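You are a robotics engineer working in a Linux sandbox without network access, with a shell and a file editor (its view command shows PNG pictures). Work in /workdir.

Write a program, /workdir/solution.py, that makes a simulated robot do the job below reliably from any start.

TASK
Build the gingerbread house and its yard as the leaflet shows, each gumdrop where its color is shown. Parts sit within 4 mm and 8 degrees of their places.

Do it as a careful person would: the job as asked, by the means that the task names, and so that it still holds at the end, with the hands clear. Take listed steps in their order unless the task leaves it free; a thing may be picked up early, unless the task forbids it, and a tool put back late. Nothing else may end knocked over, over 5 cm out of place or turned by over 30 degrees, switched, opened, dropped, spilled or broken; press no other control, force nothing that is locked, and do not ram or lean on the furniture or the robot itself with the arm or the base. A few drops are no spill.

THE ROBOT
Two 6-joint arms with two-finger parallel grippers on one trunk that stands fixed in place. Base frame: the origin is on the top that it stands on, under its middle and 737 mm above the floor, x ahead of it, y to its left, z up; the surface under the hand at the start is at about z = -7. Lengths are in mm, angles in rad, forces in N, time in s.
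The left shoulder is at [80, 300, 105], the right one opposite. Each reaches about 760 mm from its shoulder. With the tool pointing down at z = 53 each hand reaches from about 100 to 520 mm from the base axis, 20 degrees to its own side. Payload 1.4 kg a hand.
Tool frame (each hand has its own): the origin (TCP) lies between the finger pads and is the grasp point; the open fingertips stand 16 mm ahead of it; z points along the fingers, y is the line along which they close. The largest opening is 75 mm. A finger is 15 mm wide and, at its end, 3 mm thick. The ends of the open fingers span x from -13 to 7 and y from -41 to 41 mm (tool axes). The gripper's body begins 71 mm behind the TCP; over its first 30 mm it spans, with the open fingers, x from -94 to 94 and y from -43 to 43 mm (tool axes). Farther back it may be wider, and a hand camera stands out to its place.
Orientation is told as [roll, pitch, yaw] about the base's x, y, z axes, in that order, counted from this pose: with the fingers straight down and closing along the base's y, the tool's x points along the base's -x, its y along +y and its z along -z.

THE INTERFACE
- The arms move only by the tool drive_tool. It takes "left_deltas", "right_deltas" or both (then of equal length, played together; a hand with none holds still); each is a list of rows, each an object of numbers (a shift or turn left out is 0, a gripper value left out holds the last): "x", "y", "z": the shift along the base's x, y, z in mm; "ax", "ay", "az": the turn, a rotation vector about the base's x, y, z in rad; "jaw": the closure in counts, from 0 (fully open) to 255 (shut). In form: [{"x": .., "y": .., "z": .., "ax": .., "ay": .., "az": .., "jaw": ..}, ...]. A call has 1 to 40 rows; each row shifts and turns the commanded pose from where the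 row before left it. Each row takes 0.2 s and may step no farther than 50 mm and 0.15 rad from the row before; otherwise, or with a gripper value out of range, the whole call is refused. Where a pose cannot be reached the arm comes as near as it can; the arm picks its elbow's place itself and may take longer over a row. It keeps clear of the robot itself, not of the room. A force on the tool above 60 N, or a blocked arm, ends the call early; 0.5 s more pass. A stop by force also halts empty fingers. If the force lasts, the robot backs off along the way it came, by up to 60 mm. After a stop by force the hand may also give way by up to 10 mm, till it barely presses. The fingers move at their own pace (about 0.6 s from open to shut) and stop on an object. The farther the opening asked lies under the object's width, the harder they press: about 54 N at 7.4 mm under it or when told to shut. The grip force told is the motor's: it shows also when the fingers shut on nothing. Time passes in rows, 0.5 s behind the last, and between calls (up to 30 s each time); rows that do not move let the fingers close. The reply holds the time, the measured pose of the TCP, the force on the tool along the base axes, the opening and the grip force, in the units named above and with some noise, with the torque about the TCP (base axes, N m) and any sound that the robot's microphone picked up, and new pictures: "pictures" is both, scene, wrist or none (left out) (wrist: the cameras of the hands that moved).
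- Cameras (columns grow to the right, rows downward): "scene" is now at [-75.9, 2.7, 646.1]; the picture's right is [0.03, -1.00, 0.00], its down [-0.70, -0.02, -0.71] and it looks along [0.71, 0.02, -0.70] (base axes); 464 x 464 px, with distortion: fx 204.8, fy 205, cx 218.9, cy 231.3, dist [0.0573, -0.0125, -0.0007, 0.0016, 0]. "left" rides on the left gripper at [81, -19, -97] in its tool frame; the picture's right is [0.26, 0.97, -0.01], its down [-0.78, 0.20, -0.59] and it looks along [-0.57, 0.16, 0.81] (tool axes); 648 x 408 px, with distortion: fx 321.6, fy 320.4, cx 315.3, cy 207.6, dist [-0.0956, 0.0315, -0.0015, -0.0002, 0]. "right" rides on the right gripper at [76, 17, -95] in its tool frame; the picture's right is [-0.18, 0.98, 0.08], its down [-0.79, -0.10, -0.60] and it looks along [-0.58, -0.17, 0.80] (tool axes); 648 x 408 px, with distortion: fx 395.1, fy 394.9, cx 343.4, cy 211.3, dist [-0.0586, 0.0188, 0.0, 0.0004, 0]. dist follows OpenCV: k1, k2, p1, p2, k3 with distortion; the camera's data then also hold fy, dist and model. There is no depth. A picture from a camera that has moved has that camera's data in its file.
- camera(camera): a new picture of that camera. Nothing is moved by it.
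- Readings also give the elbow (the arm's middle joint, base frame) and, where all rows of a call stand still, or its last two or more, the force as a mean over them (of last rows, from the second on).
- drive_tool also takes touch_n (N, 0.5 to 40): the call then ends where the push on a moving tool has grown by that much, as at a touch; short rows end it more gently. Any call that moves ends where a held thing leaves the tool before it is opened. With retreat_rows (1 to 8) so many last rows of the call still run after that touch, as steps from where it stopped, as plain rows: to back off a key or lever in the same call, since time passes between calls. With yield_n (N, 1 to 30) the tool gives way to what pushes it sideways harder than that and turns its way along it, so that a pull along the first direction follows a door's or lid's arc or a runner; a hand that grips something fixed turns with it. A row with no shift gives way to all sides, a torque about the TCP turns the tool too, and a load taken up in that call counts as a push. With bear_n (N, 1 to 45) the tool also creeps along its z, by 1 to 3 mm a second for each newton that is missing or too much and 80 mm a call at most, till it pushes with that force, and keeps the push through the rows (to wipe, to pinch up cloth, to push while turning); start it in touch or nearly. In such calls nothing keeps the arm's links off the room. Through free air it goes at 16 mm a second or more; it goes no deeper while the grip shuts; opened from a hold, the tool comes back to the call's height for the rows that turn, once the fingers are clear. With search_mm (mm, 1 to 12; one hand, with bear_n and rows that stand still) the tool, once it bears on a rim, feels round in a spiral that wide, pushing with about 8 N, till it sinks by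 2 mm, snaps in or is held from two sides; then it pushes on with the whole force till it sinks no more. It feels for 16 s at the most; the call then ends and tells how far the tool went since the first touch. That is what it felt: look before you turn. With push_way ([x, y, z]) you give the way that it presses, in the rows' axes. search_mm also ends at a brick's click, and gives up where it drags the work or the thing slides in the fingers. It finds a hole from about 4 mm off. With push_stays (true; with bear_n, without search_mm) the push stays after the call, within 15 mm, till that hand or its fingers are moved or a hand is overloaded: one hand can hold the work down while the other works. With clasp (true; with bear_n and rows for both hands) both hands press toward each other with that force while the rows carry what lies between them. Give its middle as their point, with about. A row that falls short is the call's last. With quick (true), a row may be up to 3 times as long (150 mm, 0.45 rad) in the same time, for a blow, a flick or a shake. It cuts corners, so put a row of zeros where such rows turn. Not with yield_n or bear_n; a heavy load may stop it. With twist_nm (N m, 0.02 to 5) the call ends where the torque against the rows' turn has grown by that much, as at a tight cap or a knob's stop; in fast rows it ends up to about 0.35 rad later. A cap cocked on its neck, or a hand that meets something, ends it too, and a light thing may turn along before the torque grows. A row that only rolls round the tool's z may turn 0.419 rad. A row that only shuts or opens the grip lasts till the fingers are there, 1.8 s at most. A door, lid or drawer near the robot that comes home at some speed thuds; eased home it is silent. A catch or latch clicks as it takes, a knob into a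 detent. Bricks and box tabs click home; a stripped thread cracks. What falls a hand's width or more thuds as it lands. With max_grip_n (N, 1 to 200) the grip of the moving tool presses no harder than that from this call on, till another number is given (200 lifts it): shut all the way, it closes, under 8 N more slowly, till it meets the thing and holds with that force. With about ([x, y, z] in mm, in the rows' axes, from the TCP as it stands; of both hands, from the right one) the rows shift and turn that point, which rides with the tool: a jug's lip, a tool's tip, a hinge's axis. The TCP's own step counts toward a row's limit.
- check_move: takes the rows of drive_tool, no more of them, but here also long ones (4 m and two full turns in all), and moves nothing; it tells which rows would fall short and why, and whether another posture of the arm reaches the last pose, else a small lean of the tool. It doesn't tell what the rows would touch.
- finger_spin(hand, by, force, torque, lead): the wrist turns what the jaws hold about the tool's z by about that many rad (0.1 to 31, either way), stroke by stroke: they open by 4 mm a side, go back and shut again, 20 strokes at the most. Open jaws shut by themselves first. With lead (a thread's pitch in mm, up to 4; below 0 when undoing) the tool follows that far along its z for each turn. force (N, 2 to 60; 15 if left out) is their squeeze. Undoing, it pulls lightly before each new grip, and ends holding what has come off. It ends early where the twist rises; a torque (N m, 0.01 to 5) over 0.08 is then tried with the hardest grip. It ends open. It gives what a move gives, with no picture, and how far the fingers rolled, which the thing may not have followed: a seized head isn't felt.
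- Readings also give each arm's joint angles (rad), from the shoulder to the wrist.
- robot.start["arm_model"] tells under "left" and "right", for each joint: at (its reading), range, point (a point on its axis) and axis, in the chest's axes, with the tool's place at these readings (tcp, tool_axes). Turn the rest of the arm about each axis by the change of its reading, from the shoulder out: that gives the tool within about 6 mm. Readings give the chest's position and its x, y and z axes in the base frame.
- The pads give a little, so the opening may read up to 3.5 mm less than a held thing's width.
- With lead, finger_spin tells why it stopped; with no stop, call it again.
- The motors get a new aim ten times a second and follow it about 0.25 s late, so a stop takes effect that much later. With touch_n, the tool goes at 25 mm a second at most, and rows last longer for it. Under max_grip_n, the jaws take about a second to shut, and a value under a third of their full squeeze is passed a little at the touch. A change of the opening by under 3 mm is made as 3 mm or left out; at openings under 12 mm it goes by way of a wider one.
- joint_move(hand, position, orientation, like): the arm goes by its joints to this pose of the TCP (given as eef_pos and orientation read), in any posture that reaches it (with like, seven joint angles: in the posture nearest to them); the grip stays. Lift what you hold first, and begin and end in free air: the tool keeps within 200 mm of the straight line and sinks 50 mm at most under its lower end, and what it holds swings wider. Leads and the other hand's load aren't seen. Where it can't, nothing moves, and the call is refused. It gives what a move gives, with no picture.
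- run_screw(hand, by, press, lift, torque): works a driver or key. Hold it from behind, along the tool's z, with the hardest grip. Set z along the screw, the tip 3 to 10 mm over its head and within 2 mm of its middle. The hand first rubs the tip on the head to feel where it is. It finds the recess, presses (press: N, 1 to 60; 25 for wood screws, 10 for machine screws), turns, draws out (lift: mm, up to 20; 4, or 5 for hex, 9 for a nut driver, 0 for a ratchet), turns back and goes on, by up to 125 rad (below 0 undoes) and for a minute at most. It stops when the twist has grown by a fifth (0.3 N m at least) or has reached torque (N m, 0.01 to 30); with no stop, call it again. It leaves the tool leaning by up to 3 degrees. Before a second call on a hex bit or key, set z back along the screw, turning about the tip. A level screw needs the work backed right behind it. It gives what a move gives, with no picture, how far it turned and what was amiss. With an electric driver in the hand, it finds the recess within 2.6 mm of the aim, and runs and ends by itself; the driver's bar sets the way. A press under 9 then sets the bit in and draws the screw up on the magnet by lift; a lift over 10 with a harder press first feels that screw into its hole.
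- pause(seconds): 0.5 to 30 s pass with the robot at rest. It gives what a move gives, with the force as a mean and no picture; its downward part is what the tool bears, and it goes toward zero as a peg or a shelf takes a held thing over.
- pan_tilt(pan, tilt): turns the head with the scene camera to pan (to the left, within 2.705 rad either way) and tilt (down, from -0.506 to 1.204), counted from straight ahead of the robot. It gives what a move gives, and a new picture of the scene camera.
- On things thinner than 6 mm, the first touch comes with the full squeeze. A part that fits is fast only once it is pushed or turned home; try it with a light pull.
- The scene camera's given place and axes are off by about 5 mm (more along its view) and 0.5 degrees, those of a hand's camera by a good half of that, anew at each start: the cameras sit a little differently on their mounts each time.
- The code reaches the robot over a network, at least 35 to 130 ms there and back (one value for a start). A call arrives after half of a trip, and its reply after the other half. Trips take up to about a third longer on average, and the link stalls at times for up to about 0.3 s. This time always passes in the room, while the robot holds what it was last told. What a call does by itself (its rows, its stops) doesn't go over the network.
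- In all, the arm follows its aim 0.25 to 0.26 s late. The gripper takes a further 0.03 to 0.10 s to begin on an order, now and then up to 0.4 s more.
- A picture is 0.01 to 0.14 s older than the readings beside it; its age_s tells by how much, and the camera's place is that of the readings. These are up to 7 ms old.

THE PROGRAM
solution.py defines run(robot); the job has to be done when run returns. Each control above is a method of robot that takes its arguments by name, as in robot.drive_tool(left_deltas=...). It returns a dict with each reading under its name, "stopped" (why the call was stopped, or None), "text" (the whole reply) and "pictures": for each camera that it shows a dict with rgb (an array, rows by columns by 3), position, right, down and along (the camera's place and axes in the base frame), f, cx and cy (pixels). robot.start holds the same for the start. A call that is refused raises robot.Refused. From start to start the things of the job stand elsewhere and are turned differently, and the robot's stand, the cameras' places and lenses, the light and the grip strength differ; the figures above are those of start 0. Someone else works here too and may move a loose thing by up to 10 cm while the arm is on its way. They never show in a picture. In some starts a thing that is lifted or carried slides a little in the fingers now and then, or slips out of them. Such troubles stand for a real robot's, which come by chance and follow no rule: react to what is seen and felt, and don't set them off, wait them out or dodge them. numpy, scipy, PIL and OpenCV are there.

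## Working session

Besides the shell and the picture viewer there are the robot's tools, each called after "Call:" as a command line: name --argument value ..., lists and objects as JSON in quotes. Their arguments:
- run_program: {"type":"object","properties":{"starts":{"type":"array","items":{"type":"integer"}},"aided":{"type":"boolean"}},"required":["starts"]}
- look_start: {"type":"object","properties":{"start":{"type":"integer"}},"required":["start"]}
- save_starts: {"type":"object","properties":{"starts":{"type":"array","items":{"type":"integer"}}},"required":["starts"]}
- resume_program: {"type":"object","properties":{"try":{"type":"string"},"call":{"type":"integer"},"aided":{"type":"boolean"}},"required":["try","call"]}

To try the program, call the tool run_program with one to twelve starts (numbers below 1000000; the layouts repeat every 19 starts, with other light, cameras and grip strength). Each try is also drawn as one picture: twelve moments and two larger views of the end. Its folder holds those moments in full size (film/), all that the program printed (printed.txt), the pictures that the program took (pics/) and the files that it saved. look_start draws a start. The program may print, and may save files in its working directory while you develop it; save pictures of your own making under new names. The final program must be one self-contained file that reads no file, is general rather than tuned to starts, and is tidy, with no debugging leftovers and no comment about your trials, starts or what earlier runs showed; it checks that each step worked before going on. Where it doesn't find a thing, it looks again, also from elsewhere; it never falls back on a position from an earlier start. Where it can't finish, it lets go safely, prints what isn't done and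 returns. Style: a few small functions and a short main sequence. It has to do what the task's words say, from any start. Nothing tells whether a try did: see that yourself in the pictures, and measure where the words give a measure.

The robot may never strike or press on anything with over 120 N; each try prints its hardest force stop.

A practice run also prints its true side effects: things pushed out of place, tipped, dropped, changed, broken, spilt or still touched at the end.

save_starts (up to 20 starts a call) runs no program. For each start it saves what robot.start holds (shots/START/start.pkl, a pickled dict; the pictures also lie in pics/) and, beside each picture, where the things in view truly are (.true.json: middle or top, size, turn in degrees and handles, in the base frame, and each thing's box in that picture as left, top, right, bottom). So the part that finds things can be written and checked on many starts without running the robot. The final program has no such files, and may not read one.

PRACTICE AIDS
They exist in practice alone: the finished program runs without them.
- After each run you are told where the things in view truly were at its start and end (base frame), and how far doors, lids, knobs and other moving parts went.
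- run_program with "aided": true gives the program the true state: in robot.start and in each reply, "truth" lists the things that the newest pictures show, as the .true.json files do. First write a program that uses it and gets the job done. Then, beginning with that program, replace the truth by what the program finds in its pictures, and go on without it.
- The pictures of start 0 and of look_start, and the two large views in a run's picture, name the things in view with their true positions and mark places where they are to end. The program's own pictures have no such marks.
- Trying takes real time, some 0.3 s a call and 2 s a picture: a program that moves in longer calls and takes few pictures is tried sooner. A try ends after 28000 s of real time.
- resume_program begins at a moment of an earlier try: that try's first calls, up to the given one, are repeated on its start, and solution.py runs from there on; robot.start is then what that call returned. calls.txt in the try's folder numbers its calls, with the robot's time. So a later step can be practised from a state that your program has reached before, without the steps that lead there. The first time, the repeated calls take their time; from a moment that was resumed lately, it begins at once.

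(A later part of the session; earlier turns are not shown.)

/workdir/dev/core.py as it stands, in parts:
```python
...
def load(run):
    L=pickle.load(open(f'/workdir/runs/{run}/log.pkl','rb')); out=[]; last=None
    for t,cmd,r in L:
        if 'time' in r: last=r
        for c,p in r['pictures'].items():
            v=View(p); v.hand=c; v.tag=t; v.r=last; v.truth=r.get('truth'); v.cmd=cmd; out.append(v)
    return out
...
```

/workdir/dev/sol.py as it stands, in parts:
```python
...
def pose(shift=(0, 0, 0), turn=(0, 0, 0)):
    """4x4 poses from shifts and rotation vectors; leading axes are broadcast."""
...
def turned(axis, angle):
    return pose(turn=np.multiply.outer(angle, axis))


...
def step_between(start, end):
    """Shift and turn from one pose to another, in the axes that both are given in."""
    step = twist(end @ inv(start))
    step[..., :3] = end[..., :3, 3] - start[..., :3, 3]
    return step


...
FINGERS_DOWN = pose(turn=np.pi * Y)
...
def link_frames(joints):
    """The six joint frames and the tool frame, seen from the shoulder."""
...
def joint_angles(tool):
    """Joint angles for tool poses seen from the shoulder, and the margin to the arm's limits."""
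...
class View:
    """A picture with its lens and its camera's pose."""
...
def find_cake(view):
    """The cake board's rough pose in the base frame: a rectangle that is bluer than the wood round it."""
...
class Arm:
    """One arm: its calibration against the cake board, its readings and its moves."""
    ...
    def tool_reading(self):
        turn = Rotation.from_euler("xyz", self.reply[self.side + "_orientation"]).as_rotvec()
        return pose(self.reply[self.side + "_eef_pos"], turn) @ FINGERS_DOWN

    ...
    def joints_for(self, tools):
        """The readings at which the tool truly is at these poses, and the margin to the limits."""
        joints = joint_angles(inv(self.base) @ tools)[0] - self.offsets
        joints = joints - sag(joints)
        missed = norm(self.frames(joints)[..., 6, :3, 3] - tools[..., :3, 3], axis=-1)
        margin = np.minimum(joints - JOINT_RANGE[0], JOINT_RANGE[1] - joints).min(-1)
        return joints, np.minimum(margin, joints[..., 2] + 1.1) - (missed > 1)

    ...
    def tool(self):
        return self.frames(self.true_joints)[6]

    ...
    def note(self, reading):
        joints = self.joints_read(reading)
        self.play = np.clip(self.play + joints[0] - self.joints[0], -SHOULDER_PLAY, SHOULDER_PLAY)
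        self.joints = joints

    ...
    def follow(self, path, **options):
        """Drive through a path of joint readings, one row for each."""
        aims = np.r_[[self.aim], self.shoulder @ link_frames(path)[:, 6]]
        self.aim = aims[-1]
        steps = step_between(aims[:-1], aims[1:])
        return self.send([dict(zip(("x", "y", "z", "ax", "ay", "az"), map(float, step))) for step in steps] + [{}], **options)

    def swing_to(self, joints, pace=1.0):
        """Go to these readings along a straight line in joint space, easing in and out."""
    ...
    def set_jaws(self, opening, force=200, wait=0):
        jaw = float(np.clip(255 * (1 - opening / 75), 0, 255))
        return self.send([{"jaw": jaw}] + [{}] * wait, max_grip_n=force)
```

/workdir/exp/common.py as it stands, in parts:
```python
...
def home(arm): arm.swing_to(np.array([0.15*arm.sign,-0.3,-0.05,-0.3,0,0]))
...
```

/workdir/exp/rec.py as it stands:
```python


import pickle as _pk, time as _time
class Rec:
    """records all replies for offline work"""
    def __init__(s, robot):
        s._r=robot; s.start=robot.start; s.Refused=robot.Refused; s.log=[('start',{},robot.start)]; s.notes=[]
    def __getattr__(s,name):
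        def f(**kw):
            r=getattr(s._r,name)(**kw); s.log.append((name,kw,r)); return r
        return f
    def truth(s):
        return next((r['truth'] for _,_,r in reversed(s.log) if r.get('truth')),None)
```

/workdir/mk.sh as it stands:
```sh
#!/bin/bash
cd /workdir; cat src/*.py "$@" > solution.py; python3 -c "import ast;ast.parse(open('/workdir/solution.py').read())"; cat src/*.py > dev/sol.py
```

View /workdir/tmp/a.png

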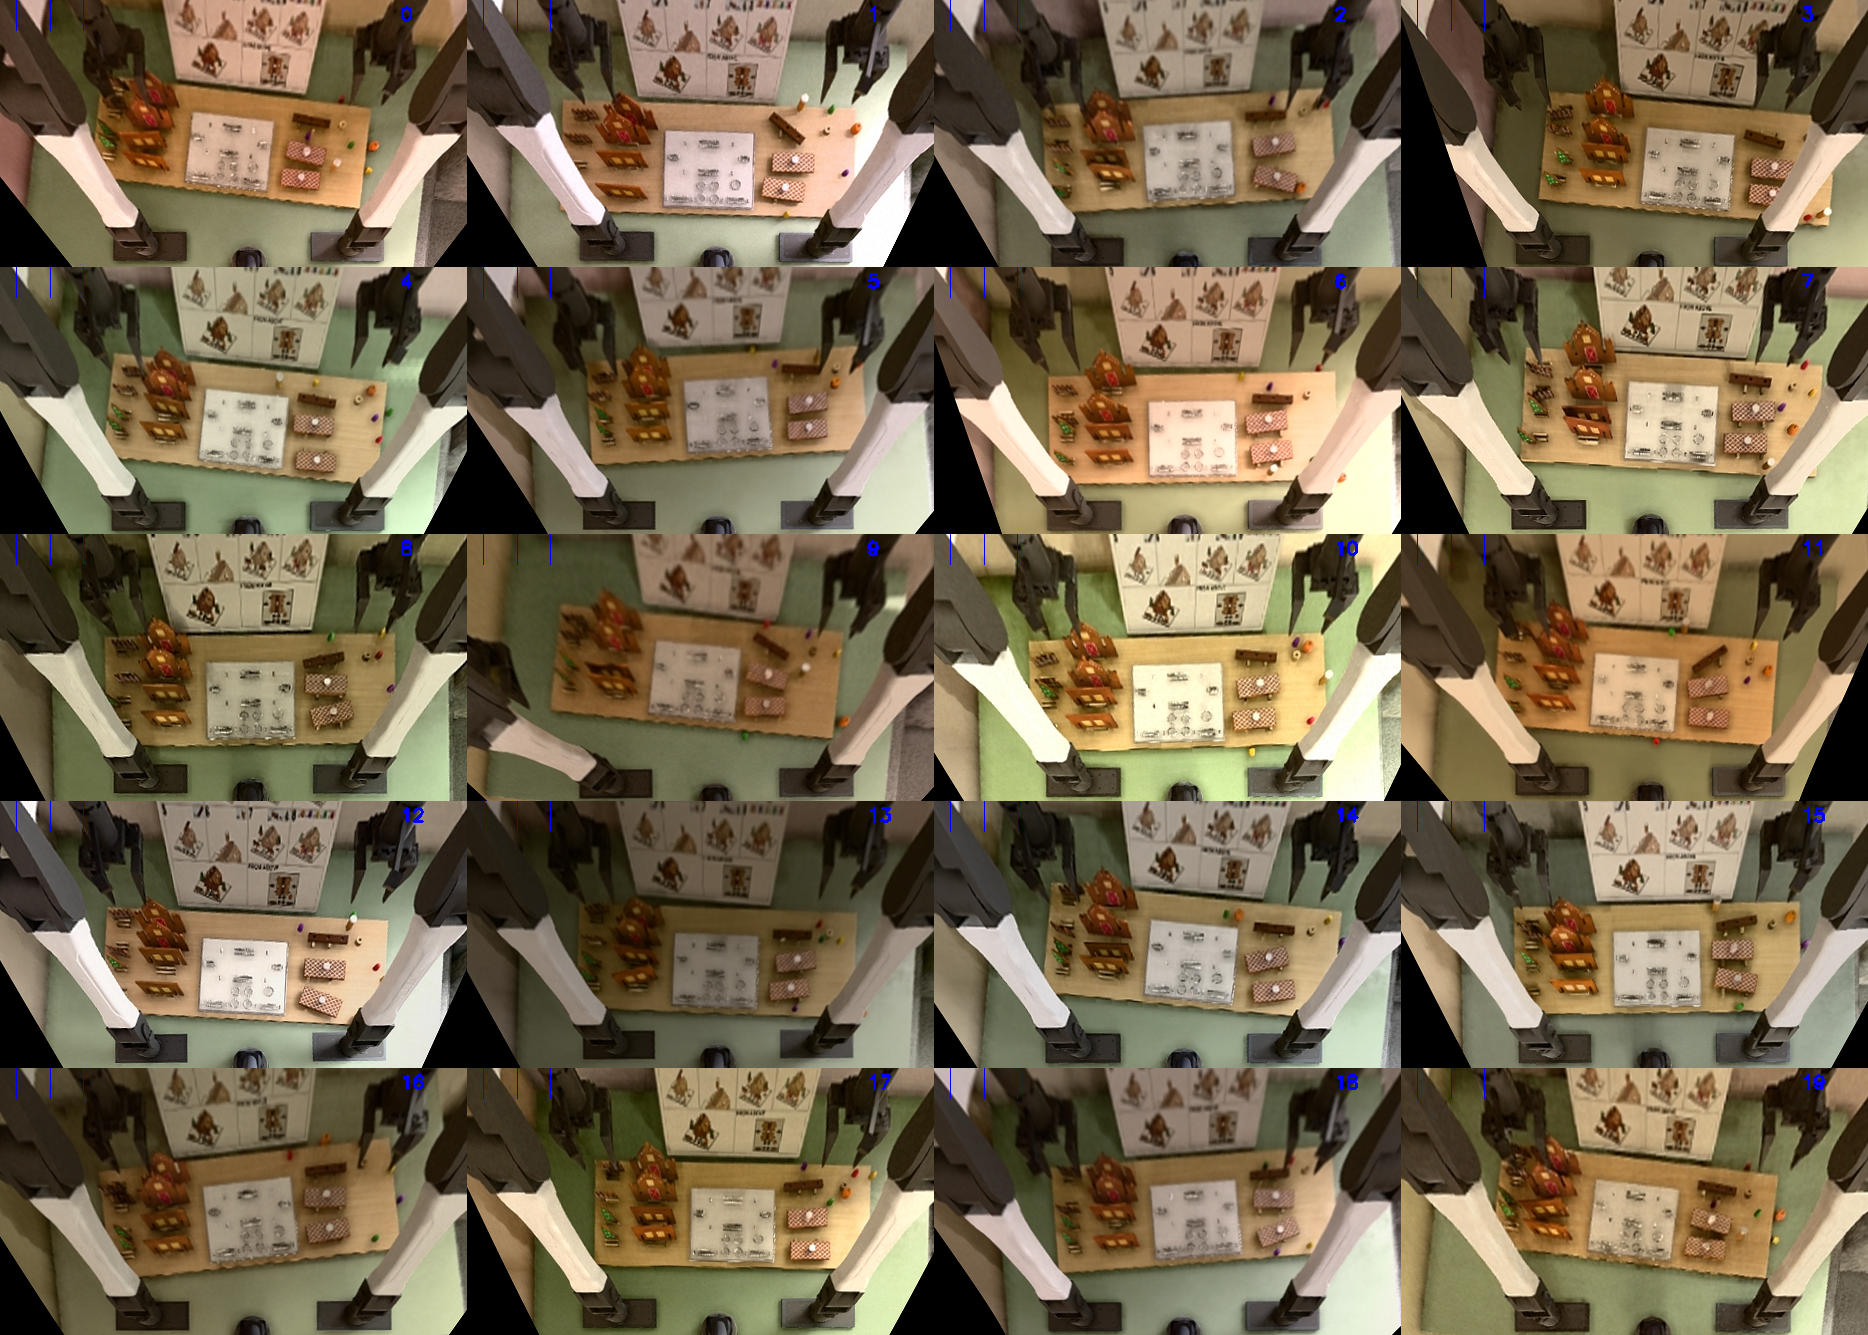

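```bash
cd /workdir && cat > exp/e2.py <<'E'
def run(robot):
    cp=find_cake(View(robot.start['pictures']['scene']))
    arms=[Arm(robot,s,cp) for s in ('left','right')]
    out=[]
    for a in arms:
        a.swing_to(a.joints+[0,-.35,.1,-.15,0,0]); home(a); a.set_jaws(0)
    for a,T in zip(arms,(pose((0,0,70))@turned(Z,-1.57)@turned(Y,-.4)@FINGERS_DOWN,pose((-50,-60,70))@turned(Z,.8)@FINGERS_DOWN)):
        q,m=a.joints_for(T); print(q,m)
        a.swing_to(q+[0,-.45,.1,-.2,0,0]); a.swing_to(q)
        D=[]
        for k in list(range(0,12))+list(range(12,-12,-1))+list(range(-12,12)):
            c=q+k*np.array([.001,.001,.001,.002,.002,.002])
            a.follow(c[None]); D.append((c-q,a.joints-q,a.reply['time'],a.reply[a.side+'_wrist_force']))
        for i in range(4):
            a.reply=robot.pause(seconds=2); a.note(a.tool_reading()); D.append((c-q,a.joints-q,a.reply['time'],a.reply[a.side+'_wrist_force']))
        out.append(D); a.swing_to(q+[0,-.45,.1,-.2,0,0]); home(a)
    _pk.dump(out,open('fr.pkl','wb'))
    a=arms[1]
    for x,y,z in [(100,0,20),(70,0,20),(40,0,20),(100,-100,20),(100,-150,20),(137,-200,20),(160,-250,20),(160,-300,20),(190,-300,20),(220,-300,20),(190,-300,80),(160,-380,20),(140,-450,20)]:
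        T=pose((x,y,z))@turned(Z,np.arctan2(y+300,x-60))@FINGERS_DOWN
        s=step_between(a.aim,T)
        print(x,y,z,joint_angles(inv(a.shoulder)@T),robot.check_move(right_deltas=[dict(zip(("x", "y", "z", "ax", "ay", "az"), map(float, s)))])['text'][:200])
E
./mk.sh exp/rec.py exp/common.py exp/e2.py
```

```text
(no output)
```

Call:
run_program --starts '[22,8]' --aided true

```text
start 22: the program ran to its end; ended at 172 s after 155 calls; force stops 0; side effects: none; picture: runs/010_start22/film.png
truly, at the start (base frame, mm): gingerbread gable middle [369.0, 129.0, 59.0], turned 74.0 degrees; gingerbread wall middle [257.0, 138.0, 36.0], turned 85.0 degrees; gingerbread fence middle [407.0, 273.0, 20.0], turned 86.0 degrees; gingerbread tree middle [250.0, 285.0, 39.0], turned 99.0 degrees; gingerbread roof middle [219.0, -345.0, 22.0], turned 84.0 degrees; gingerbread gable middle [464.0, 121.0, 59.0], turned 85.0 degrees; gingerbread wall middle [326.0, 132.0, 36.0], turned 85.0 degrees; gingerbread fence middle [451.0, 272.0, 20.0], turned 97.0 degrees; gingerbread tree middle [314.0, 253.0, 39.0], turned 97.0 degrees; gingerbread roof middle [297.0, -351.0, 22.0], turned 86.0 degrees; chocolate ridge middle [383.0, -327.0, 17.0], turned 74.0 degrees; wafer chimney middle [161.0, -491.0, 25.0], turned 3.0 degrees; red gumdrop middle [158.0, -461.0, 13.0], turned -49.0 degrees; purple gumdrop middle [420.0, -482.0, 13.0], turned -32.0 degrees; pastry work board middle [336.0, -107.0, 4.0], turned -95.0 degrees; iced cake board middle [301.0, -104.0, 12.0], turned -95.0 degrees
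truly, at the end (base frame, mm): gingerbread gable middle [369.0, 129.0, 59.0], turned 74.0 degrees; gingerbread wall middle [257.0, 138.0, 36.0], turned 85.0 degrees; gingerbread fence middle [407.0, 273.0, 20.0], turned 86.0 degrees; gingerbread tree middle [250.0, 285.0, 39.0], turned 99.0 degrees; gingerbread roof middle [219.0, -345.0, 22.0], turned 84.0 degrees; gingerbread gable middle [464.0, 121.0, 59.0], turned 85.0 degrees; gingerbread wall middle [326.0, 132.0, 36.0], turned 85.0 degrees; gingerbread fence middle [451.0, 272.0, 20.0], turned 97.0 degrees; gingerbread tree middle [314.0, 253.0, 39.0], turned 97.0 degrees; gingerbread roof middle [297.0, -351.0, 22.0], turned 86.0 degrees; chocolate ridge middle [383.0, -327.0, 17.0], turned 74.0 degrees; yellow gumdrop middle [317.0, -520.0, 13.0], turned 33.0 degrees; purple gumdrop middle [420.0, -482.0, 13.0], turned -32.0 degrees; marzipan pumpkin middle [249.0, -458.0, 17.0], turned -71.0 degrees; iced cake board middle [301.0, -104.0, 12.0], turned -95.0 degrees; pastry work board middle [336.0, -107.0, 4.0], turned -95.0 degrees
at64(0.6253339683614194)) every row is in reach
100 -150 20 (array([ 1.31, -0.19,  0.86, -0.66, -0.  , -0.  ]), np.float64(0.6260230617941303)) right hand would fall short: row 1 (row 1: the arm would meet the robot's body; short by 120.0 mm and 0.489 rad; no clear posture reaches the last pose from here; it does with the tool turned by [-0.0
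137 -200 20 (array([ 0.92, -0.32,  0.95, -0.63, -0.  , -0.  ]), np.float64(0.5345419458492051)) right hand would fall short: row 1 (row 1: the arm would meet the robot's body; short by 107.0 mm and 0.384 rad; no clear posture reaches the last pose from here; it does with the tool turned by [-0.3
160 -250 20 (array([ 0.47, -0.39,  0.99, -0.6 , -0.  , -0.  ]), np.float64(0.4927527967602945)) right hand would fall short: row 1 (row 1: the arm would meet the robot's body; short by 95.0 mm and 0.279 rad; no clear posture reaches the last pose from here; it does with the tool turned by [-0.48
160 -300 20 (array([ 0.  , -0.45,  1.02, -0.57, -0.  , -0.  ]), np.float64(0.46065634113947995)) right hand would fall short: row 1 (row 1: the arm would meet the robot's body; short by 89.0 mm and 0.192 rad; no clear posture reaches the last pose from here; it does with the tool turned by [-0.36
190 -300 20 (array([ 0.  , -0.31,  0.94, -0.63, -0.  , -0.  ]), np.float64(0.5452857264958944)) right hand would fall short: row 1 (row 1: the arm would meet the robot's body; short by 67.0 mm and 0.14 rad; no clear posture reaches the last pose from here; it does with the tool turned by [-0.192
220 -300 20 (array([ 0.  , -0.17,  0.84, -0.67, -0.  , -0.  ]), np.float64(0.63272741599348)) right hand would fall short: row 1 (row 1: the arm would meet the robot's body; short by 22.0 mm and 0.052 rad; no clear posture reaches the last pose from here; it does with the tool turned by [-0.26
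190 -300 80 (array([ 0.  , -0.38,  0.74, -0.36, -0.  , -0.  ]), np.float64(0.32536378886832684)) right hand would fall short: row 1 (row 1: the arm would meet the robot's body; short by 3.0 mm and 0.0 rad; another posture of the arm reaches the last pose)
160 -380 20 (array([-0.68, -0.31,  0.94, -0.63,  0.  ,  0.  ]), np.float64(0.5394832087270354)) right hand would fall short: row 1 (row 1: the arm would meet the robot's body; short by 67.0 mm and 0.192 rad; no clear posture reaches the last pose from here; it does with the tool turned by [-0.40
140 -450 20 (array([-1.08, -0.13,  0.81, -0.68,  0.  ,  0.  ]), np.float64(0.6400592050865883)) every row is in reach

start 8: the program ran to its end; ended at 174 s after 155 calls; force stops 0; side effects: none; picture: runs/010_start8/film.png
truly, at the start (base frame, mm): gingerbread gable middle [356.0, 233.0, 61.0], turned 91.0 degrees; gingerbread wall middle [220.0, 232.0, 39.0], turned 91.0 degrees; gingerbread fence middle [341.0, 352.0, 23.0], turned 94.0 degrees; gingerbread roof middle [241.0, -235.0, 25.0], turned 103.0 degrees; gingerbread gable middle [424.0, 234.0, 61.0], turned 91.0 degrees; gingerbread wall middle [288.0, 233.0, 39.0], turned -90.0 degrees; gingerbread fence middle [437.0, 360.0, 23.0], turned 89.0 degrees; gingerbread tree middle [268.0, 390.0, 42.0], turned 86.0 degrees; gingerbread roof middle [325.0, -217.0, 25.0], turned 88.0 degrees; chocolate ridge middle [395.0, -211.0, 20.0], turned 101.0 degrees; red gumdrop middle [414.0, -374.0, 16.0], turned -27.0 degrees; yellow gumdrop middle [478.0, -385.0, 16.0], turned 123.0 degrees; purple gumdrop middle [318.0, -410.0, 16.0], turned -164.0 degrees; pastry work board middle [320.0, 0.0, 8.0], turned -89.0 degrees; gingerbread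 house leaflet middle [593.0, 27.0, 127.0], turned -89.0 degrees; iced cake board middle [286.0, -1.0, 15.0], turned -89.0 degrees
truly, at the end (base frame, mm): gingerbread gable middle [356.0, 233.0, 61.0], turned 91.0 degrees; gingerbread wall middle [220.0, 232.0, 39.0], turned 91.0 degrees; gingerbread fence middle [341.0, 352.0, 23.0], turned 94.0 degrees; gingerbread tree middle [198.0, 375.0, 42.0], turned 81.0 degrees; gingerbread roof middle [241.0, -235.0, 25.0], turned 103.0 degrees; gingerbread gable middle [424.0, 234.0, 61.0], turned 91.0 degrees; gingerbread wall middle [288.0, 233.0, 39.0], turned -90.0 degrees; gingerbread fence middle [437.0, 360.0, 23.0], turned 89.0 degrees; gingerbread tree middle [268.0, 390.0, 42.0], turned 86.0 degrees; gingerbread roof middle [325.0, -217.0, 25.0], turned 88.0 degrees; chocolate ridge middle [395.0, -211.0, 20.0], turned 101.0 degrees; wafer chimney middle [250.0, -441.0, 16.0], turned -74.0 degrees; red gumdrop middle [414.0, -374.0, 16.0], turned -27.0 degrees; yellow gumdrop middle [478.0, -385.0, 16.0], turned 123.0 degrees; purple gumdrop middle [318.0, -410.0, 16.0], turned -164.0 degrees; iced cake board middle [286.0, -1.0, 15.0], turned -89.0 degrees
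.0 mm and 0.14 rad; no clear posture reaches the last pose from here)
100 -100 20 (array([ 1.37,  0.  ,  0.68, -0.69, -0.  , -0.  ]), np.float64(0.6265992330549841)) every row is in reach
100 -150 20 (array([ 1.31, -0.19,  0.86, -0.66, -0.  , -0.  ]), np.float64(0.6259584661337474)) right hand would fall short: row 1 (row 1: the arm would meet the robot's body; short by 120.0 mm and 0.489 rad; no clear posture reaches the last pose from here; it does with the tool turned by [-0.0
137 -200 20 (array([ 0.91, -0.32,  0.95, -0.63, -0.  , -0.  ]), np.float64(0.534849299273731)) right hand would fall short: row 1 (row 1: the arm would meet the robot's body; short by 106.0 mm and 0.384 rad; no clear posture reaches the last pose from here; it does with the tool turned by [-0.3
160 -250 20 (array([ 0.46, -0.39,  0.99, -0.6 , -0.  ,  0.  ]), np.float64(0.4933749347643066)) right hand would fall short: row 1 (row 1: the arm would meet the robot's body; short by 93.0 mm and 0.262 rad; no clear posture reaches the last pose from here; it does with the tool turned by [-0.48
160 -300 20 (array([ 0.  , -0.45,  1.02, -0.57, -0.  ,  0.  ]), np.float64(0.461442478218991)) right hand would fall short: row 1 (row 1: the arm would meet the robot's body; short by 88.0 mm and 0.175 rad; no clear posture reaches the last pose from here; it does with the tool turned by [-0.36
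190 -300 20 (array([ 0.  , -0.3 ,  0.94, -0.63, -0.  ,  0.  ]), np.float64(0.5461896394518893)) right hand would fall short: row 1 (row 1: the arm would meet the robot's body; short by 65.0 mm and 0.14 rad; no clear posture reaches the last pose from here; it does with the tool turned by [-0.192
220 -300 20 (array([ 0.  , -0.17,  0.84, -0.67, -0.  ,  0.  ]), np.float64(0.6329769538894185)) right hand would fall short: row 1 (row 1: the arm would meet the robot's body; short by 19.0 mm and 0.052 rad; no clear posture reaches the last pose from here; it does with the tool turned by [-0.26
190 -300 80 (array([ 0.  , -0.37,  0.73, -0.36, -0.  ,  0.  ]), np.float64(0.3258580767326822)) every row is in reach
160 -380 20 (array([-0.67, -0.31,  0.94, -0.63, -0.  ,  0.  ]), np.float64(0.5403703321899278)) right hand would fall short: row 1 (row 1: the arm would meet the robot's body; short by 66.0 mm and 0.175 rad; no clear posture reaches the last pose from here; it does with the tool turned by [-0.40
140 -450 20 (array([-1.08, -0.13,  0.81, -0.68, -0.  , -0.  ]), np.float64(0.640201580944561)) every row is in reach
```

```bash
cd /workdir && python3 -c "import matplotlib; print(matplotlib.__version__)"; cat > tmp/fr.py <<'E'
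import pickle,numpy as np,cv2
im=np.full((4*220,6*260,3),255,np.uint8)
r=0
for s in (22,8):
    for D in pickle.load(open(f'/workdir/runs/010_start{s}/fr.pkl','rb')):
        c=np.array([d[0] for d in D]); q=np.array([d[1] for d in D])
        for j in range(6):
            k=8000 if j<3 else 4000
            P=np.int32(np.c_[130+260*j+c[:,j]*k,110+220*r-q[:,j]*k])
            cv2.line(im,(30+260*j,210+220*r),(230+260*j,10+220*r),(200,200,200))
            cv2.polylines(im,[P],False,(255,0,0))
            for p in P: cv2.circle(im,tuple(map(int,p)),1,(0,0,255),-1)
        r+=1
        print(np.round(q[-5:]*1000,2).tolist(),D[1][2]-D[0][2])
cv2.imwrite('/workdir/tmp/a.png',im)
E
python3 tmp/fr.py; head -c 1200 runs/010_start22/printed.txt
```

```text
[[8.02, 12.31, 3.1, 23.8, 23.41, 22.6], [8.02, 12.3, 3.51, 23.41, 23.41, 22.6], [8.02, 12.3, 3.51, 23.41, 23.41, 22.6], [8.02, 12.3, 3.51, 23.41, 23.41, 22.6], [8.02, 12.3, 3.51, 23.41, 23.41, 22.6]] 1.0
[[13.19, 4.05, 13.52, 18.7, 16.93, 20.52], [12.68, 4.18, 13.78, 18.32, 16.91, 21.03], [12.91, 3.89, 14.09, 18.3, 16.92, 20.8], [12.91, 3.89, 14.09, 18.3, 16.92, 20.8], [12.91, 3.89, 14.09, 18.3, 16.92, 20.8]] 1.0
[[7.72, 12.47, 6.74, 23.98, 21.71, 25.65], [7.75, 12.6, 6.56, 24.29, 21.43, 24.63], [7.75, 12.6, 6.56, 24.29, 21.43, 24.63], [7.75, 12.6, 6.56, 24.29, 21.43, 24.63], [7.75, 12.6, 6.56, 24.29, 21.43, 24.63]] 1.0
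[[10.01, 5.98, 12.53, 17.77, 19.95, 17.48], [10.45, 7.29, 11.03, 19.02, 19.95, 19.04], [10.45, 7.29, 11.03, 19.02, 19.95, 19.04], [10.45, 7.29, 11.03, 19.02, 19.95, 19.04], [10.27, 6.99, 11.42, 18.93, 19.94, 19.22]] 0.9000000000000057
[-0.99  0.6  -0.39 -0.55 -0.25 -0.6 ] 0.5135760573533957
[ 0.67  0.05  0.36 -0.41  0.01  0.06] 0.37068001062148326
100 0 20 (array([ 1.44,  0.36,  0.26, -0.61, -0.  , -0.  ]), np.float64(0.5608594115408314)) every row is in reach
70 0 20 (array([ 1.54,  0.35,  0.27, -0.62, -0.  , -0.  ]), np.float64(0.4616440326546505)) every row is in reach
40 0 20 (array([ 1.64,  0.35,  0.27, -0.62, -0.  , -0.  ]), np.float64(0.3617866238506715)) right hand would fall short: row 1 (row 1: the arm would meet the robot's body; short by 39.0 mm and 0.14 rad; no clear posture reaches the last pose from here)
100 -100 20 (array([ 1.37,  0.  ,  0.68, -0.69, -0.  , -0.  ]), np.float64(0.6253339683614194)) every row is in reach
100 -150 20 (array([ 1.31, -0.19,  0.86, -0.66, -0.  , -0.  ]), np.float64(0.6260230617941303)) right hand would fall short: row 1 (row 1: the arm would meet the robot's body; short by 120.0 mm and 0.489 rad; no clear posture reaches the last pose from here; it does with the tool turned by [-0.0
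137 -200 20 (array([ 0.92, -0.32,  0.95, -0.63, -0.  , -0.  ]), np.float64(0.5345419458492051)) right hand would fall short: row 1 (row 1: the arm would meet the robot's body; short by 107Traceback (most recent call last):
  File "<string>", line 1, in <module>
    import matplotlib; print(matplotlib.__version__)
    ^^^^^^^^^^^^^^^^^
ModuleNotFoundError: No module named 'matplotlib'
```

View /workdir/tmp/a.png

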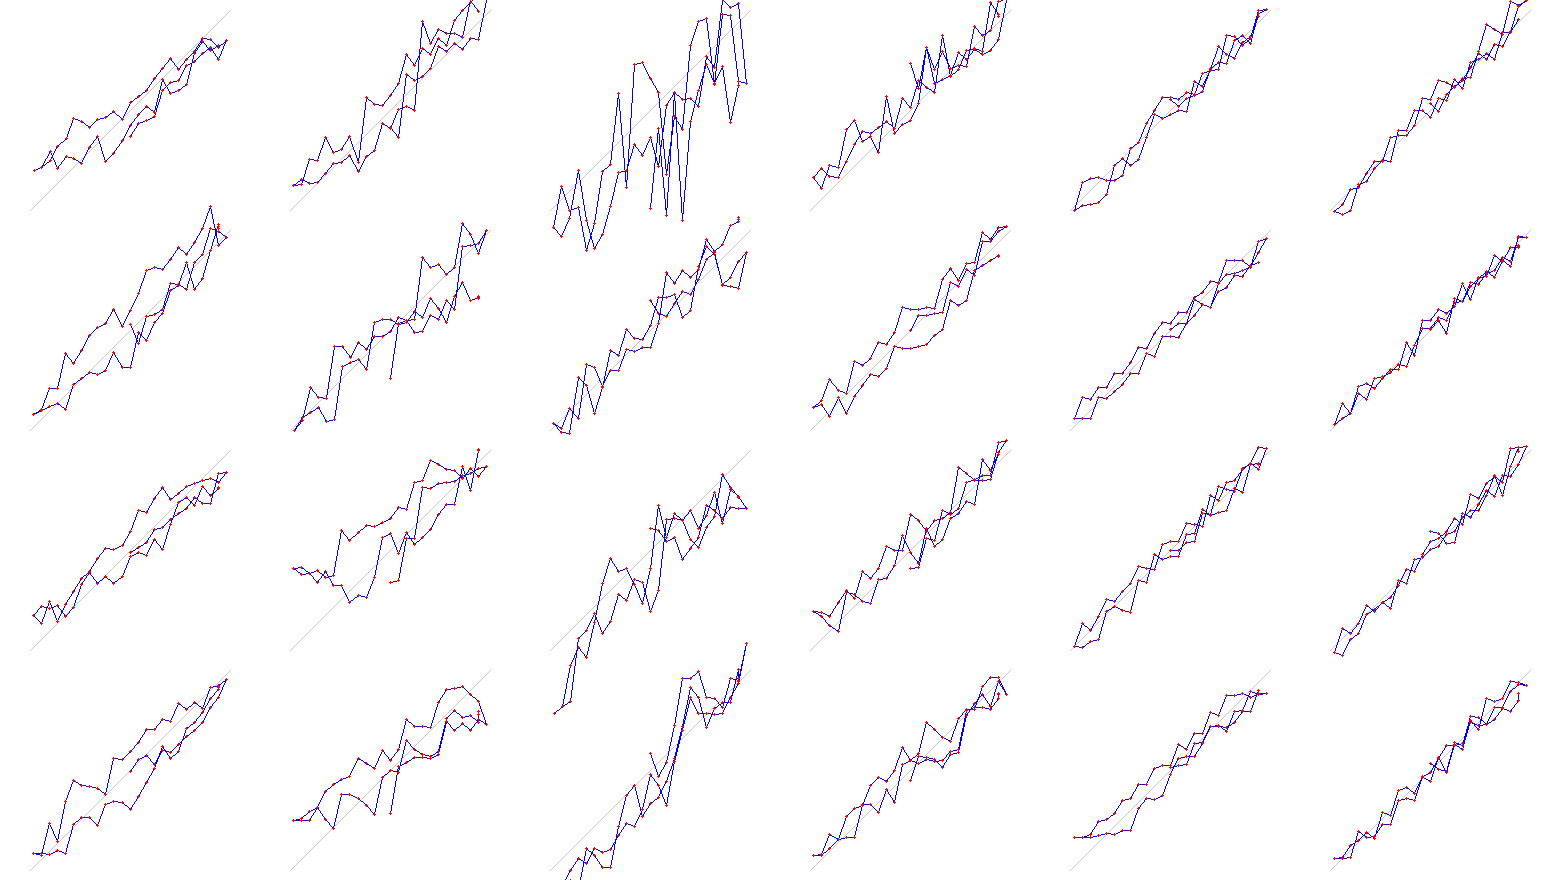

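```bash
cd /workdir && cat > tmp/fr2.py <<'E'
import pickle,sys
sys.path[:0]=['/workdir/dev']
from sol import *
np.set_printoptions(precision=1,suppress=True,linewidth=200)
for s in (22,):
    for q0,D in zip(([-0.99,0.6,-0.39,-0.55,-0.25,-0.6],[0.67,0.05,0.36,-0.41,0.01,0.06]),pickle.load(open(f'/workdir/runs/010_start{s}/fr.pkl','rb'))):
        c=np.array([d[0] for d in D])+q0; q=np.array([d[1] for d in D])+q0
        e=step_between(link_frames(c)[:,6],link_frames(q)[:,6]); e[:,3:]*=1000
        print(e[:28].T); print(e.std(0),np.diff(e,axis=0).std(0)); print(np.array([d[3] for d in D])[:28].T)
E
python3 tmp/fr2.py
```

```text
[[-1.  -1.1 -1.1 -1.9 -0.7  0.1 -0.6 -0.6 -0.1 -0.7 -1.  -1.4 -0.7 -0.8 -1.3 -0.9 -0.2 -0.1 -1.3  0.2  0.5  0.  -0.2  0.   0.5 -0.3  0.5  0.8]
 [-0.6 -0.8 -1.5 -1.2 -1.3 -1.3 -1.2 -0.9 -1.  -0.3 -1.3 -1.4 -1.6 -0.9 -0.1  0.6  0.2  0.5  0.5  1.1  0.5  0.2  0.6  0.4  0.8  1.5  1.9  1.3]
 [ 4.1  2.8  2.9 -0.1  0.8  1.   0.7  0.   0.6 -0.6 -0.1  0.4  1.4  0.3 -2.  -2.3 -0.3 -1.7 -2.7 -1.8 -0.  -0.2  0.3 -1.4 -1.9 -2.8 -3.5 -0.6]
 [-1.  -4.3 -1.5 -0.8 -4.2 -3.8 -1.  -2.4 -1.9 -0.3 -4.7 -2.2 -1.6  2.8  3.4  4.9  4.2  4.5  5.2  4.5  3.8  1.3  5.7  3.   4.2  8.7  9.1  7.4]
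 [-2.9 -2.6  0.1  2.1  0.7 -2.8  0.2  0.5 -2.9 -1.6  0.7 -2.6 -1.3  0.1  7.1  5.7  1.6  0.3  6.4  2.4  1.3  3.   4.4  3.4  0.4  1.8  1.6  1.6]
 [-0.9 -5.2 -3.7 -4.8 -3.2 -0.9 -0.3 -3.5 -1.2 -3.8 -3.7 -0.4  0.1  1.6  4.8  0.3  4.   7.5  1.1 -0.2  1.4 -0.2  3.3  6.   4.5  6.   3.2  2.5]]
[0.9 1.2 1.6 4.  2.8 3.2] [0.7 0.5 1.  2.6 2.9 2.6]
[[-0.2 -0.1 -0.7  0.5  0.  -0.6  1.3 -0.1  0.6  1.3 -0.3  0.3  0.6 -0.3 -1.1  0.1  1.7  1.1 -0.9  0.  -1.2  1.2 -0.2 -2.   0.4  0.2 -0.1 -0.7]
 [-0.1 -0.9  1.1  0.3 -0.6  0.4 -1.8 -0.4  1.4 -2.4 -0.6 -0.9 -1.5  0.6  0.9  0.2 -3.3 -0.7  1.2  0.8  0.2 -0.4 -0.1  2.  -1.5 -0.5  0.1  0.7]
 [-0.6  0.5  0.3  0.4 -0.1 -0.1  0.4  0.2 -0.4  1.   0.2 -0.2  0.  -0.6 -0.7  1.2  0.6  0.3 -0.5  0.1 -0.1 -0.1  0.1 -1.2  0.4 -0.4  0.2 -0.7]]
[[-0.8 -0.1  0.3  0.4  0.9  0.2  0.3 -0.3  0.2  0.2  0.5  0.9  0.3 -0.1 -0.2 -1.  -1.1 -2.  -1.2 -1.2 -1.1 -1.1 -1.6 -2.  -1.6 -1.9 -1.8 -1.9]
 [-0.4 -1.  -0.1  0.2  0.  -0.6  0.  -0.9  0.1 -0.3  0.6  0.5 -0.1 -0.2  0.7  0.2  0.4 -0.2  0.3  0.5  0.5  1.   0.5 -0.1 -0.2 -0.4  0.6  0.1]
 [ 0.6 -0.1  0.2  0.6  0.6  0.9  0.9  0.4  0.7  0.6  0.9  1.3  0.5  1.   0.4  0.1 -0.2 -0.5 -0.8  0.2 -0.4  0.  -0.2 -0.6  0.2  0.3 -0.3 -0.6]
 [ 1.7 -1.9 -1.   4.3  3.1 -2.2  3.1  0.   2.3 -3.7 -2.1  0.2 -0.9  0.3 -4.2 -5.  -0.3 -1.2 -3.  -1.8 -3.5  2.3 -1.5 -2.4 -2.1 -1.7 -0.8 -2.6]
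 [-1.8  1.8 -2.6 -2.9 -6.5 -4.2 -4.5 -0.3 -6.1 -0.4 -4.1 -4.2 -0.8 -0.  -1.9  5.3  2.5  6.9  3.5  5.7  6.5  0.7  2.4  6.8  5.4  8.3  6.2  5.7]
 [ 0.7 -2.3 -5.2  0.7 -2.2  1.8  0.7 -1.3 -2.2 -0.2 -1.1  2.8 -1.3  0.7  2.9  3.7  1.7  2.6  3.7  5.7  2.7  5.7  3.7  4.7  2.7  3.7  4.8  0.8]]
[1.1 0.4 0.5 2.1 5.3 2.5] [0.5 0.5 0.4 2.7 3.1 2.6]
[[-0.8 -0.9  0.1  0.1  0.5 -0.1  0.5 -1.1  0.4 -1.1  0.  -0.1  0.1  0.   0.5 -0.6  0.7 -0.3 -0.3  0.8  0.2 -0.4 -0.4  0.1 -0.7 -0.9 -1.3 -0.3]
 [-0.7 -0.4  0.4 -0.1  0.5 -0.6 -0.3 -1.1  0.2 -1.2  0.2  0.   0.6  0.2  0.5  0.2  0.3  1.2 -0.5 -0.8  0.  -0.4 -0.6 -0.5 -0.5 -0.7 -1.1  0.2]
 [-1.2 -0.4 -0.4 -0.3  0.6 -0.4  0.6 -0.9  0.6 -0.3 -0.5  0.1 -0.7  1.   0.2  0.5 -0.1  0.  -0.1 -0.9  0.2  0.4  0.  -0.4 -0.1 -1.  -2.1 -0.2]]
```

```bash
cd /workdir && cat > exp/e2.py <<'E'
def run(robot):
    cp=find_cake(View(robot.start['pictures']['scene']))
    arms=[Arm(robot,s,cp) for s in ('left','right')]
    out=[]
    for a in arms:
        a.swing_to(a.joints+[0,-.35,.1,-.15,0,0]); home(a); a.set_jaws(0)
    for a,T in zip(arms,(pose((0,0,70))@turned(Z,-1.57)@turned(Y,-.4)@FINGERS_DOWN,pose((-20,-20,70))@turned(Z,.8)@FINGERS_DOWN)):
        q,m=a.joints_for(T)
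        a.swing_to(q+[0,-.45,.1,-.2,0,0]); a.swing_to(q)
        D=[]
        for k in list(range(0,12))+list(range(12,-12,-1)):
            c=q+k*np.array([.001,.001,.001,.002,.002,.002])
            a.follow(c[None]); j=a.joints; r=robot.camera(camera=a.side)
            D.append((c,j,a.reply,r['pictures'][a.side],a.tool@a.mount))
        out.append((a.side,a.shoulder,a.given,D)); a.swing_to(q+[0,-.45,.1,-.2,0,0]); home(a)
    _pk.dump(out,open('fr.pkl','wb'))
E
./mk.sh exp/rec.py exp/common.py exp/e2.py
```

```text
(no output)
```

Call:
run_program --starts '[22]' --aided true

```text
start 22: the program ran to its end; ended at 109 s after 158 calls; force stops 0; side effects: none; picture: runs/011_start22/film.png
truly, at the start (base frame, mm): gingerbread gable middle [369.0, 129.0, 59.0], turned 74.0 degrees; gingerbread wall middle [257.0, 138.0, 36.0], turned 85.0 degrees; gingerbread fence middle [407.0, 273.0, 20.0], turned 86.0 degrees; gingerbread tree middle [250.0, 285.0, 39.0], turned 99.0 degrees; gingerbread roof middle [219.0, -345.0, 22.0], turned 84.0 degrees; gingerbread gable middle [464.0, 121.0, 59.0], turned 85.0 degrees; gingerbread wall middle [326.0, 132.0, 36.0], turned 85.0 degrees; gingerbread fence middle [451.0, 272.0, 20.0], turned 97.0 degrees; gingerbread tree middle [314.0, 253.0, 39.0], turned 97.0 degrees; gingerbread roof middle [297.0, -351.0, 22.0], turned 86.0 degrees; chocolate ridge middle [383.0, -327.0, 17.0], turned 74.0 degrees; wafer chimney middle [161.0, -491.0, 25.0], turned 3.0 degrees; red gumdrop middle [158.0, -461.0, 13.0], turned -49.0 degrees; purple gumdrop middle [420.0, -482.0, 13.0], turned -32.0 degrees; pastry work board middle [336.0, -107.0, 4.0], turned -95.0 degrees; iced cake board middle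 [301.0, -104.0, 12.0], turned -95.0 degrees
truly, at the end (base frame, mm): gingerbread gable middle [369.0, 129.0, 59.0], turned 74.0 degrees; gingerbread wall middle [257.0, 138.0, 36.0], turned 85.0 degrees; gingerbread fence middle [407.0, 273.0, 20.0], turned 86.0 degrees; gingerbread tree middle [250.0, 285.0, 39.0], turned 99.0 degrees; gingerbread roof middle [219.0, -345.0, 22.0], turned 84.0 degrees; gingerbread gable middle [464.0, 121.0, 59.0], turned 85.0 degrees; gingerbread wall middle [326.0, 132.0, 36.0], turned 85.0 degrees; gingerbread fence middle [451.0, 272.0, 20.0], turned 97.0 degrees; gingerbread tree middle [314.0, 253.0, 39.0], turned 97.0 degrees; gingerbread roof middle [297.0, -351.0, 22.0], turned 86.0 degrees; chocolate ridge middle [383.0, -327.0, 17.0], turned 74.0 degrees; wafer chimney middle [161.0, -491.0, 25.0], turned 3.0 degrees; red gumdrop middle [158.0, -461.0, 13.0], turned -49.0 degrees; green gumdrop middle [137.0, -369.0, 0.0], turned 126.0 degrees; yellow gumdrop middle [317.0, -520.0, 13.0], turned 33.0 degrees; purple gumdrop middle [420.0, -482.0, 13.0], turned -32.0 degrees
```

```bash
cd /workdir && cat > tmp/fr2.py <<'E'
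import pickle,sys
sys.path[:0]=['/workdir/dev']
from sol import *
np.set_printoptions(precision=2,suppress=True,linewidth=220)
k=np.r_[1,1,1,1e3,1e3,1e3]
for side,sh,given,D in pickle.load(open(f'/workdir/runs/011_start22/fr.pkl','rb')):
    c=np.array([d[0] for d in D]); q=np.array([d[1] for d in D]); J=np.array([d[2][side+'_joint angles'] for d in D])
    print(c[0],J[0]); print(((J-J[0])*1000).round().astype(int).T)
    C=link_frames(c)[:,6]
    cam=np.array([inv(sh)@View(d[3]).reading@inv(given[1]) for d in D])
    e=step_between(C,link_frames(q)[:,6])*k; print('eef',np.diff(e,axis=0).std(0))
    e2=step_between(C,cam)*k; print('cam',np.diff(e2,axis=0).std(0),'cam-eef',(e2-e).std(0))
    print(((joint_angles(cam)[0]-c)*1000).round(1).T[:,:26])
    print(D[5][2]['text'][:900])
E
python3 tmp/fr2.py
```

```text
[-0.99  0.6  -0.39 -0.55 -0.25 -0.6 ] [ 0.99  0.6   0.    1.18  1.03  1.32 -0.61]
[[  0   0  -2  -2  -4  -5  -7  -9  -9  -9  -9 -11 -12 -11 -11 -11 -11  -9  -7 -11  -9  -7  -7  -2  -4  -2  -2  -2  -2   0  -2  -2   2   3   2   3]
 [  0  10  10  12  12  17  17  19  19  19  23  21  23  21  21  19  19  19  14  14  12  12  12  14  12   9   9   3   3   3   3   3   2   2   2  -5]
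 [  0   0   0   0   0   0   0   0   0   0   0   0   0   0   0   0   0   0   0   0   0   0   0   0   0   0   0   0   0   0   0   0   0   0   0   0]
 [  0  -5  -3  -1   2   0  11   6   9  11   7  11  13  13  14  18   4   7  21  20  13   6   2  -8   4   6   0  13   7   9  -3  -8   0 -12 -14   0]
 [  0   5   3   7   5  10   5  12  10  12  19  17  19  19  16  14  19  16   0   3  -2   5   2   7  -3  -7  -3 -17 -14 -19 -14 -10 -24 -17 -14 -30]
 [  0  -2   0   2   2   2   2   9   9  14  14  16  21  19  14  14  14  10  10   2   2   2  -2   0  -5  -4 -12 -12 -12 -12 -19 -19 -19 -24 -26 -26]
 [  0   6   6   9   9  13  11  16  14  21  25  25  27  27  27  21  21  18  18  13  13   6   9   6   4   2  -3  -3  -3  -7 -10 -10 -12 -14 -19 -22]]
eef [0.44 0.69 1.25 3.   3.17 2.71]
cam [0.46 0.63 1.22 2.78 2.91 2.54] cam-eef [0.21 0.16 0.17 0.68 0.57 0.64]
[[ -3.2  -3.6  -3.7  -4.2  -2.9  -2.   -1.9  -2.1  -1.   -3.2  -4.   -4.   -3.6  -3.5  -1.7  -3.   -1.4  -1.5  -1.3   1.9   1.    1.7   1.   -0.9   0.9   0.2]
 [ -9.   -1.7  -2.6   0.2  -2.4   3.1   1.3   1.5   1.1  -0.7   2.7   1.   -0.8   0.    0.5   0.8   1.    2.7  -1.6  -0.8  -0.7  -0.2   1.9   2.5   1.4  -0.9]
 [ -3.7  -8.   -6.9  -9.2  -4.6  -8.9   0.3  -4.6  -2.1  -1.4  -5.6  -3.6  -0.8   0.5   3.    3.5  -5.8  -3.5  12.3  10.7   4.4  -0.9  -4.5 -11.2   0.9   3.8]
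 [  2.4   5.8   2.5   4.8  -0.1   3.   -2.9   1.4  -2.7  -3.9   2.2  -1.1  -2.9  -1.   -2.1   0.6   6.1   5.   -9.3  -4.   -5.9   2.6   2.6   7.8  -0.6  -1.2]
 [  8.    5.1   3.2   2.6   1.   -0.   -2.3   1.8  -0.1   4.2   2.8   0.8   4.2   5.8   2.6   4.5   5.6   3.7   5.5  -0.1   1.7   3.    1.9   4.8   2.7   4.9]
 [ -2.2   0.3  -1.8   0.1  -1.8  -0.5  -2.7  -0.5  -4.3  -0.2   2.5   0.5   0.6   2.7   4.3   0.4   2.8   1.4   4.3  -0.7   1.7  -2.3   2.1   0.    2.    0.4]]
time: 23.2
left_eef_pos: [301.4, -96.7, 85.2]
left_orientation: [-0.021, -0.395, -1.618]
left_wrist_force: [0.1, -0.4, 0.4]
left_ft_torque: [0.01, -0.01, 0.04]
left_opening: 0.0
left_grip_force: 37.5
left_joint angles: [0.99, 0.614, 0.0, 1.176, 1.038, 1.325, -0.593]
left_elbow: [155.0, 155.9, 320.9]
right_eef_pos: [318.2, -338.6, 282.0]
right_orientation: [-0.004, -0.649, -0.148]
right_wrist_force: [0.3, -0.1, -0.6]
right_ft_torque: [-0.02, 0.01, 0.0]
right_opening: 0.0
right_grip_force: 41.1
right_joint angles: [-0.147, -0.297, 0.0, 1.508, 1.281, 1.576, 0.002]
right_elbow: [2.9, -292.0, 357.9]
left joints allow a turn about the tool's z of: [1.396, -2.793]
chest position: [0.3, -0.1, 104.9]
chest axes: [[1.0, 0.0, 0.0], [0.0, 1.0, 0.0], [0.0, 0.0, 1.0]]
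head pan, tilt: [-0.237, 0.932]
[ 0.69  0.23  0.15 -0.38  0.01  0.04] [ 0.69  0.23  0.    1.72  1.19  1.56 -0.04]
[[  0   0  -2   3   3   3   7   7   7   8   8   8   8   7   8   7   7   3   7   5   5   3   1   1   1   0   1   0  -2  -6  -4  -6  -6  -7  -6  -7]
 [  0   9   9   9   9   9   9   9   9  14  14  14  14  14  14  16  16  16  16  12  12  12  12   5   5   5   5   5   2   2   2   2   2   0  -2  -2]
 [  0   0   0   0   0   0   0   0   0   0   0   0   0   0   0   0   0   0   0   0   0   0   0   0   0   0   0   0   0   0   0   0   0   0   0   0]
 [  0  -5   4   4   4   4   6  11  11   9   9  14  14  14  14  11   6   6   6   6   6   6   6   6  -3  -3  -3  -5  -3  -3  -3  -3  -8  -7 -10 -12]
 [  0   7   5   3   7  14  14  14  14  21  21  21  21  21  21  21  21  17  15  12  12   7   7   3   5   0   1   1  -4  -4  -9  -9  -9 -14 -18 -16]
 [  0  -2  -2  -2  -7  -7  -7 -11 -11 -14 -14 -18 -18 -18 -18 -18 -13 -16  -9  -9  -9  -9  -9  -6  -4   0   0   3   3   8  10  10  14  14  17  17]
 [  0  -7  -7  -5  -7 -12 -10 -17 -17 -19 -19 -26 -26 -28 -26 -26 -21 -19 -17 -12 -12 -10 -10  -3  -3   4   4   4   7   7  12  12  16  16  21  19]]
eef [0.55 0.66 0.51 2.67 3.57 2.82]
cam [0.57 0.61 0.52 2.54 3.48 2.72] cam-eef [0.16 0.16 0.14 0.69 0.72 0.57]
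[[ 1.5 -0.1 -2.2  1.2 -0.6 -0.7  0.5  1.3  0.3 -0.3 -0.8 -1.5 -3.  -3.4 -1.4 -0.8  0.  -2.2  0.9  1.9  1.7  0.9 -0.4  1.6  2.4  2.6]
 [-5.3  3.3  0.8  0.1 -1.4 -0.6 -2.  -3.1 -4.   0.2 -1.  -1.2 -2.5 -1.6 -0.5  1.6  2.   3.3  3.9  2.4  3.8  4.3  5.2 -0.3  0.6  1.5]
 [ 2.5 -5.   2.7  0.9  1.3 -1.2  0.8  4.4  3.4  1.7  0.4  2.3  1.7  2.8  3.7  3.  -0.4 -0.1  1.1  1.2  2.1  3.   4.3  4.5 -1.8 -0.8]
 [-1.   2.9  1.5 -3.2 -2.9  4.   1.1 -1.9 -3.8  1.1 -0.6 -1.6 -4.4 -2.3 -0.3  1.   3.2  1.6  2.4  0.1  2.5 -0.8  1.2 -0.7  3.   0.5]
 [-0.3 -0.7 -2.7 -4.7 -2.1 -3.9 -6.2 -3.9 -5.9 -4.8 -6.8 -5.  -7.1 -5.1 -3.6 -2.  -5.2  0.3 -3.2 -1.2  0.7  2.5  4.5  2.3  3.1  1.2]
 [-2.9  3.4  1.5 -3.4 -3.2  0.3 -2.5  0.6 -1.4 -0.2 -2.4  1.8  0.   3.8  4.2  5.7  2.4  3.   4.7  0.7  2.9  2.1  4.3 -0.7  1.2 -3.5]]
time: 72.8
left_eef_pos: [321.5, 340.8, 280.3]
left_orientation: [0.0, -0.651, 0.15]
left_wrist_force: [-0.1, 0.3, 0.4]
left_ft_torque: [-0.01, -0.02, 0.04]
left_opening: 0.0
left_grip_force: 36.9
left_joint angles: [-0.157, -0.291, 0.0, 1.515, 1.267, 1.566, -0.007]
left_elbow: [5.0, 290.9, 357.8]
right_eef_pos: [274.3, -118.7, 84.2]
right_orientation: [0.021, 0.024, 0.746]
right_wrist_force: [-0.5, -0.6, -0.1]
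right_ft_torque: [-0.01, -0.02, 0.01]
right_opening: 0.0
right_grip_force: 40.5
right_joint angles: [0.698, 0.236, 0.0, 1.728, 1.203, 1.552, -0.047]
right_elbow: [123.1, -246.9, 362.1]
right joints allow a turn about the tool's z of: [2.094, -2.094]
chest position: [0.3, -0.1, 104.9]
chest axes: [[1.0, 0.0, 0.0], [0.0, 1.0, 0.0], [0.0, 0.0, 1.0]]
head pan, tilt: [-0.237, 0.932]
```

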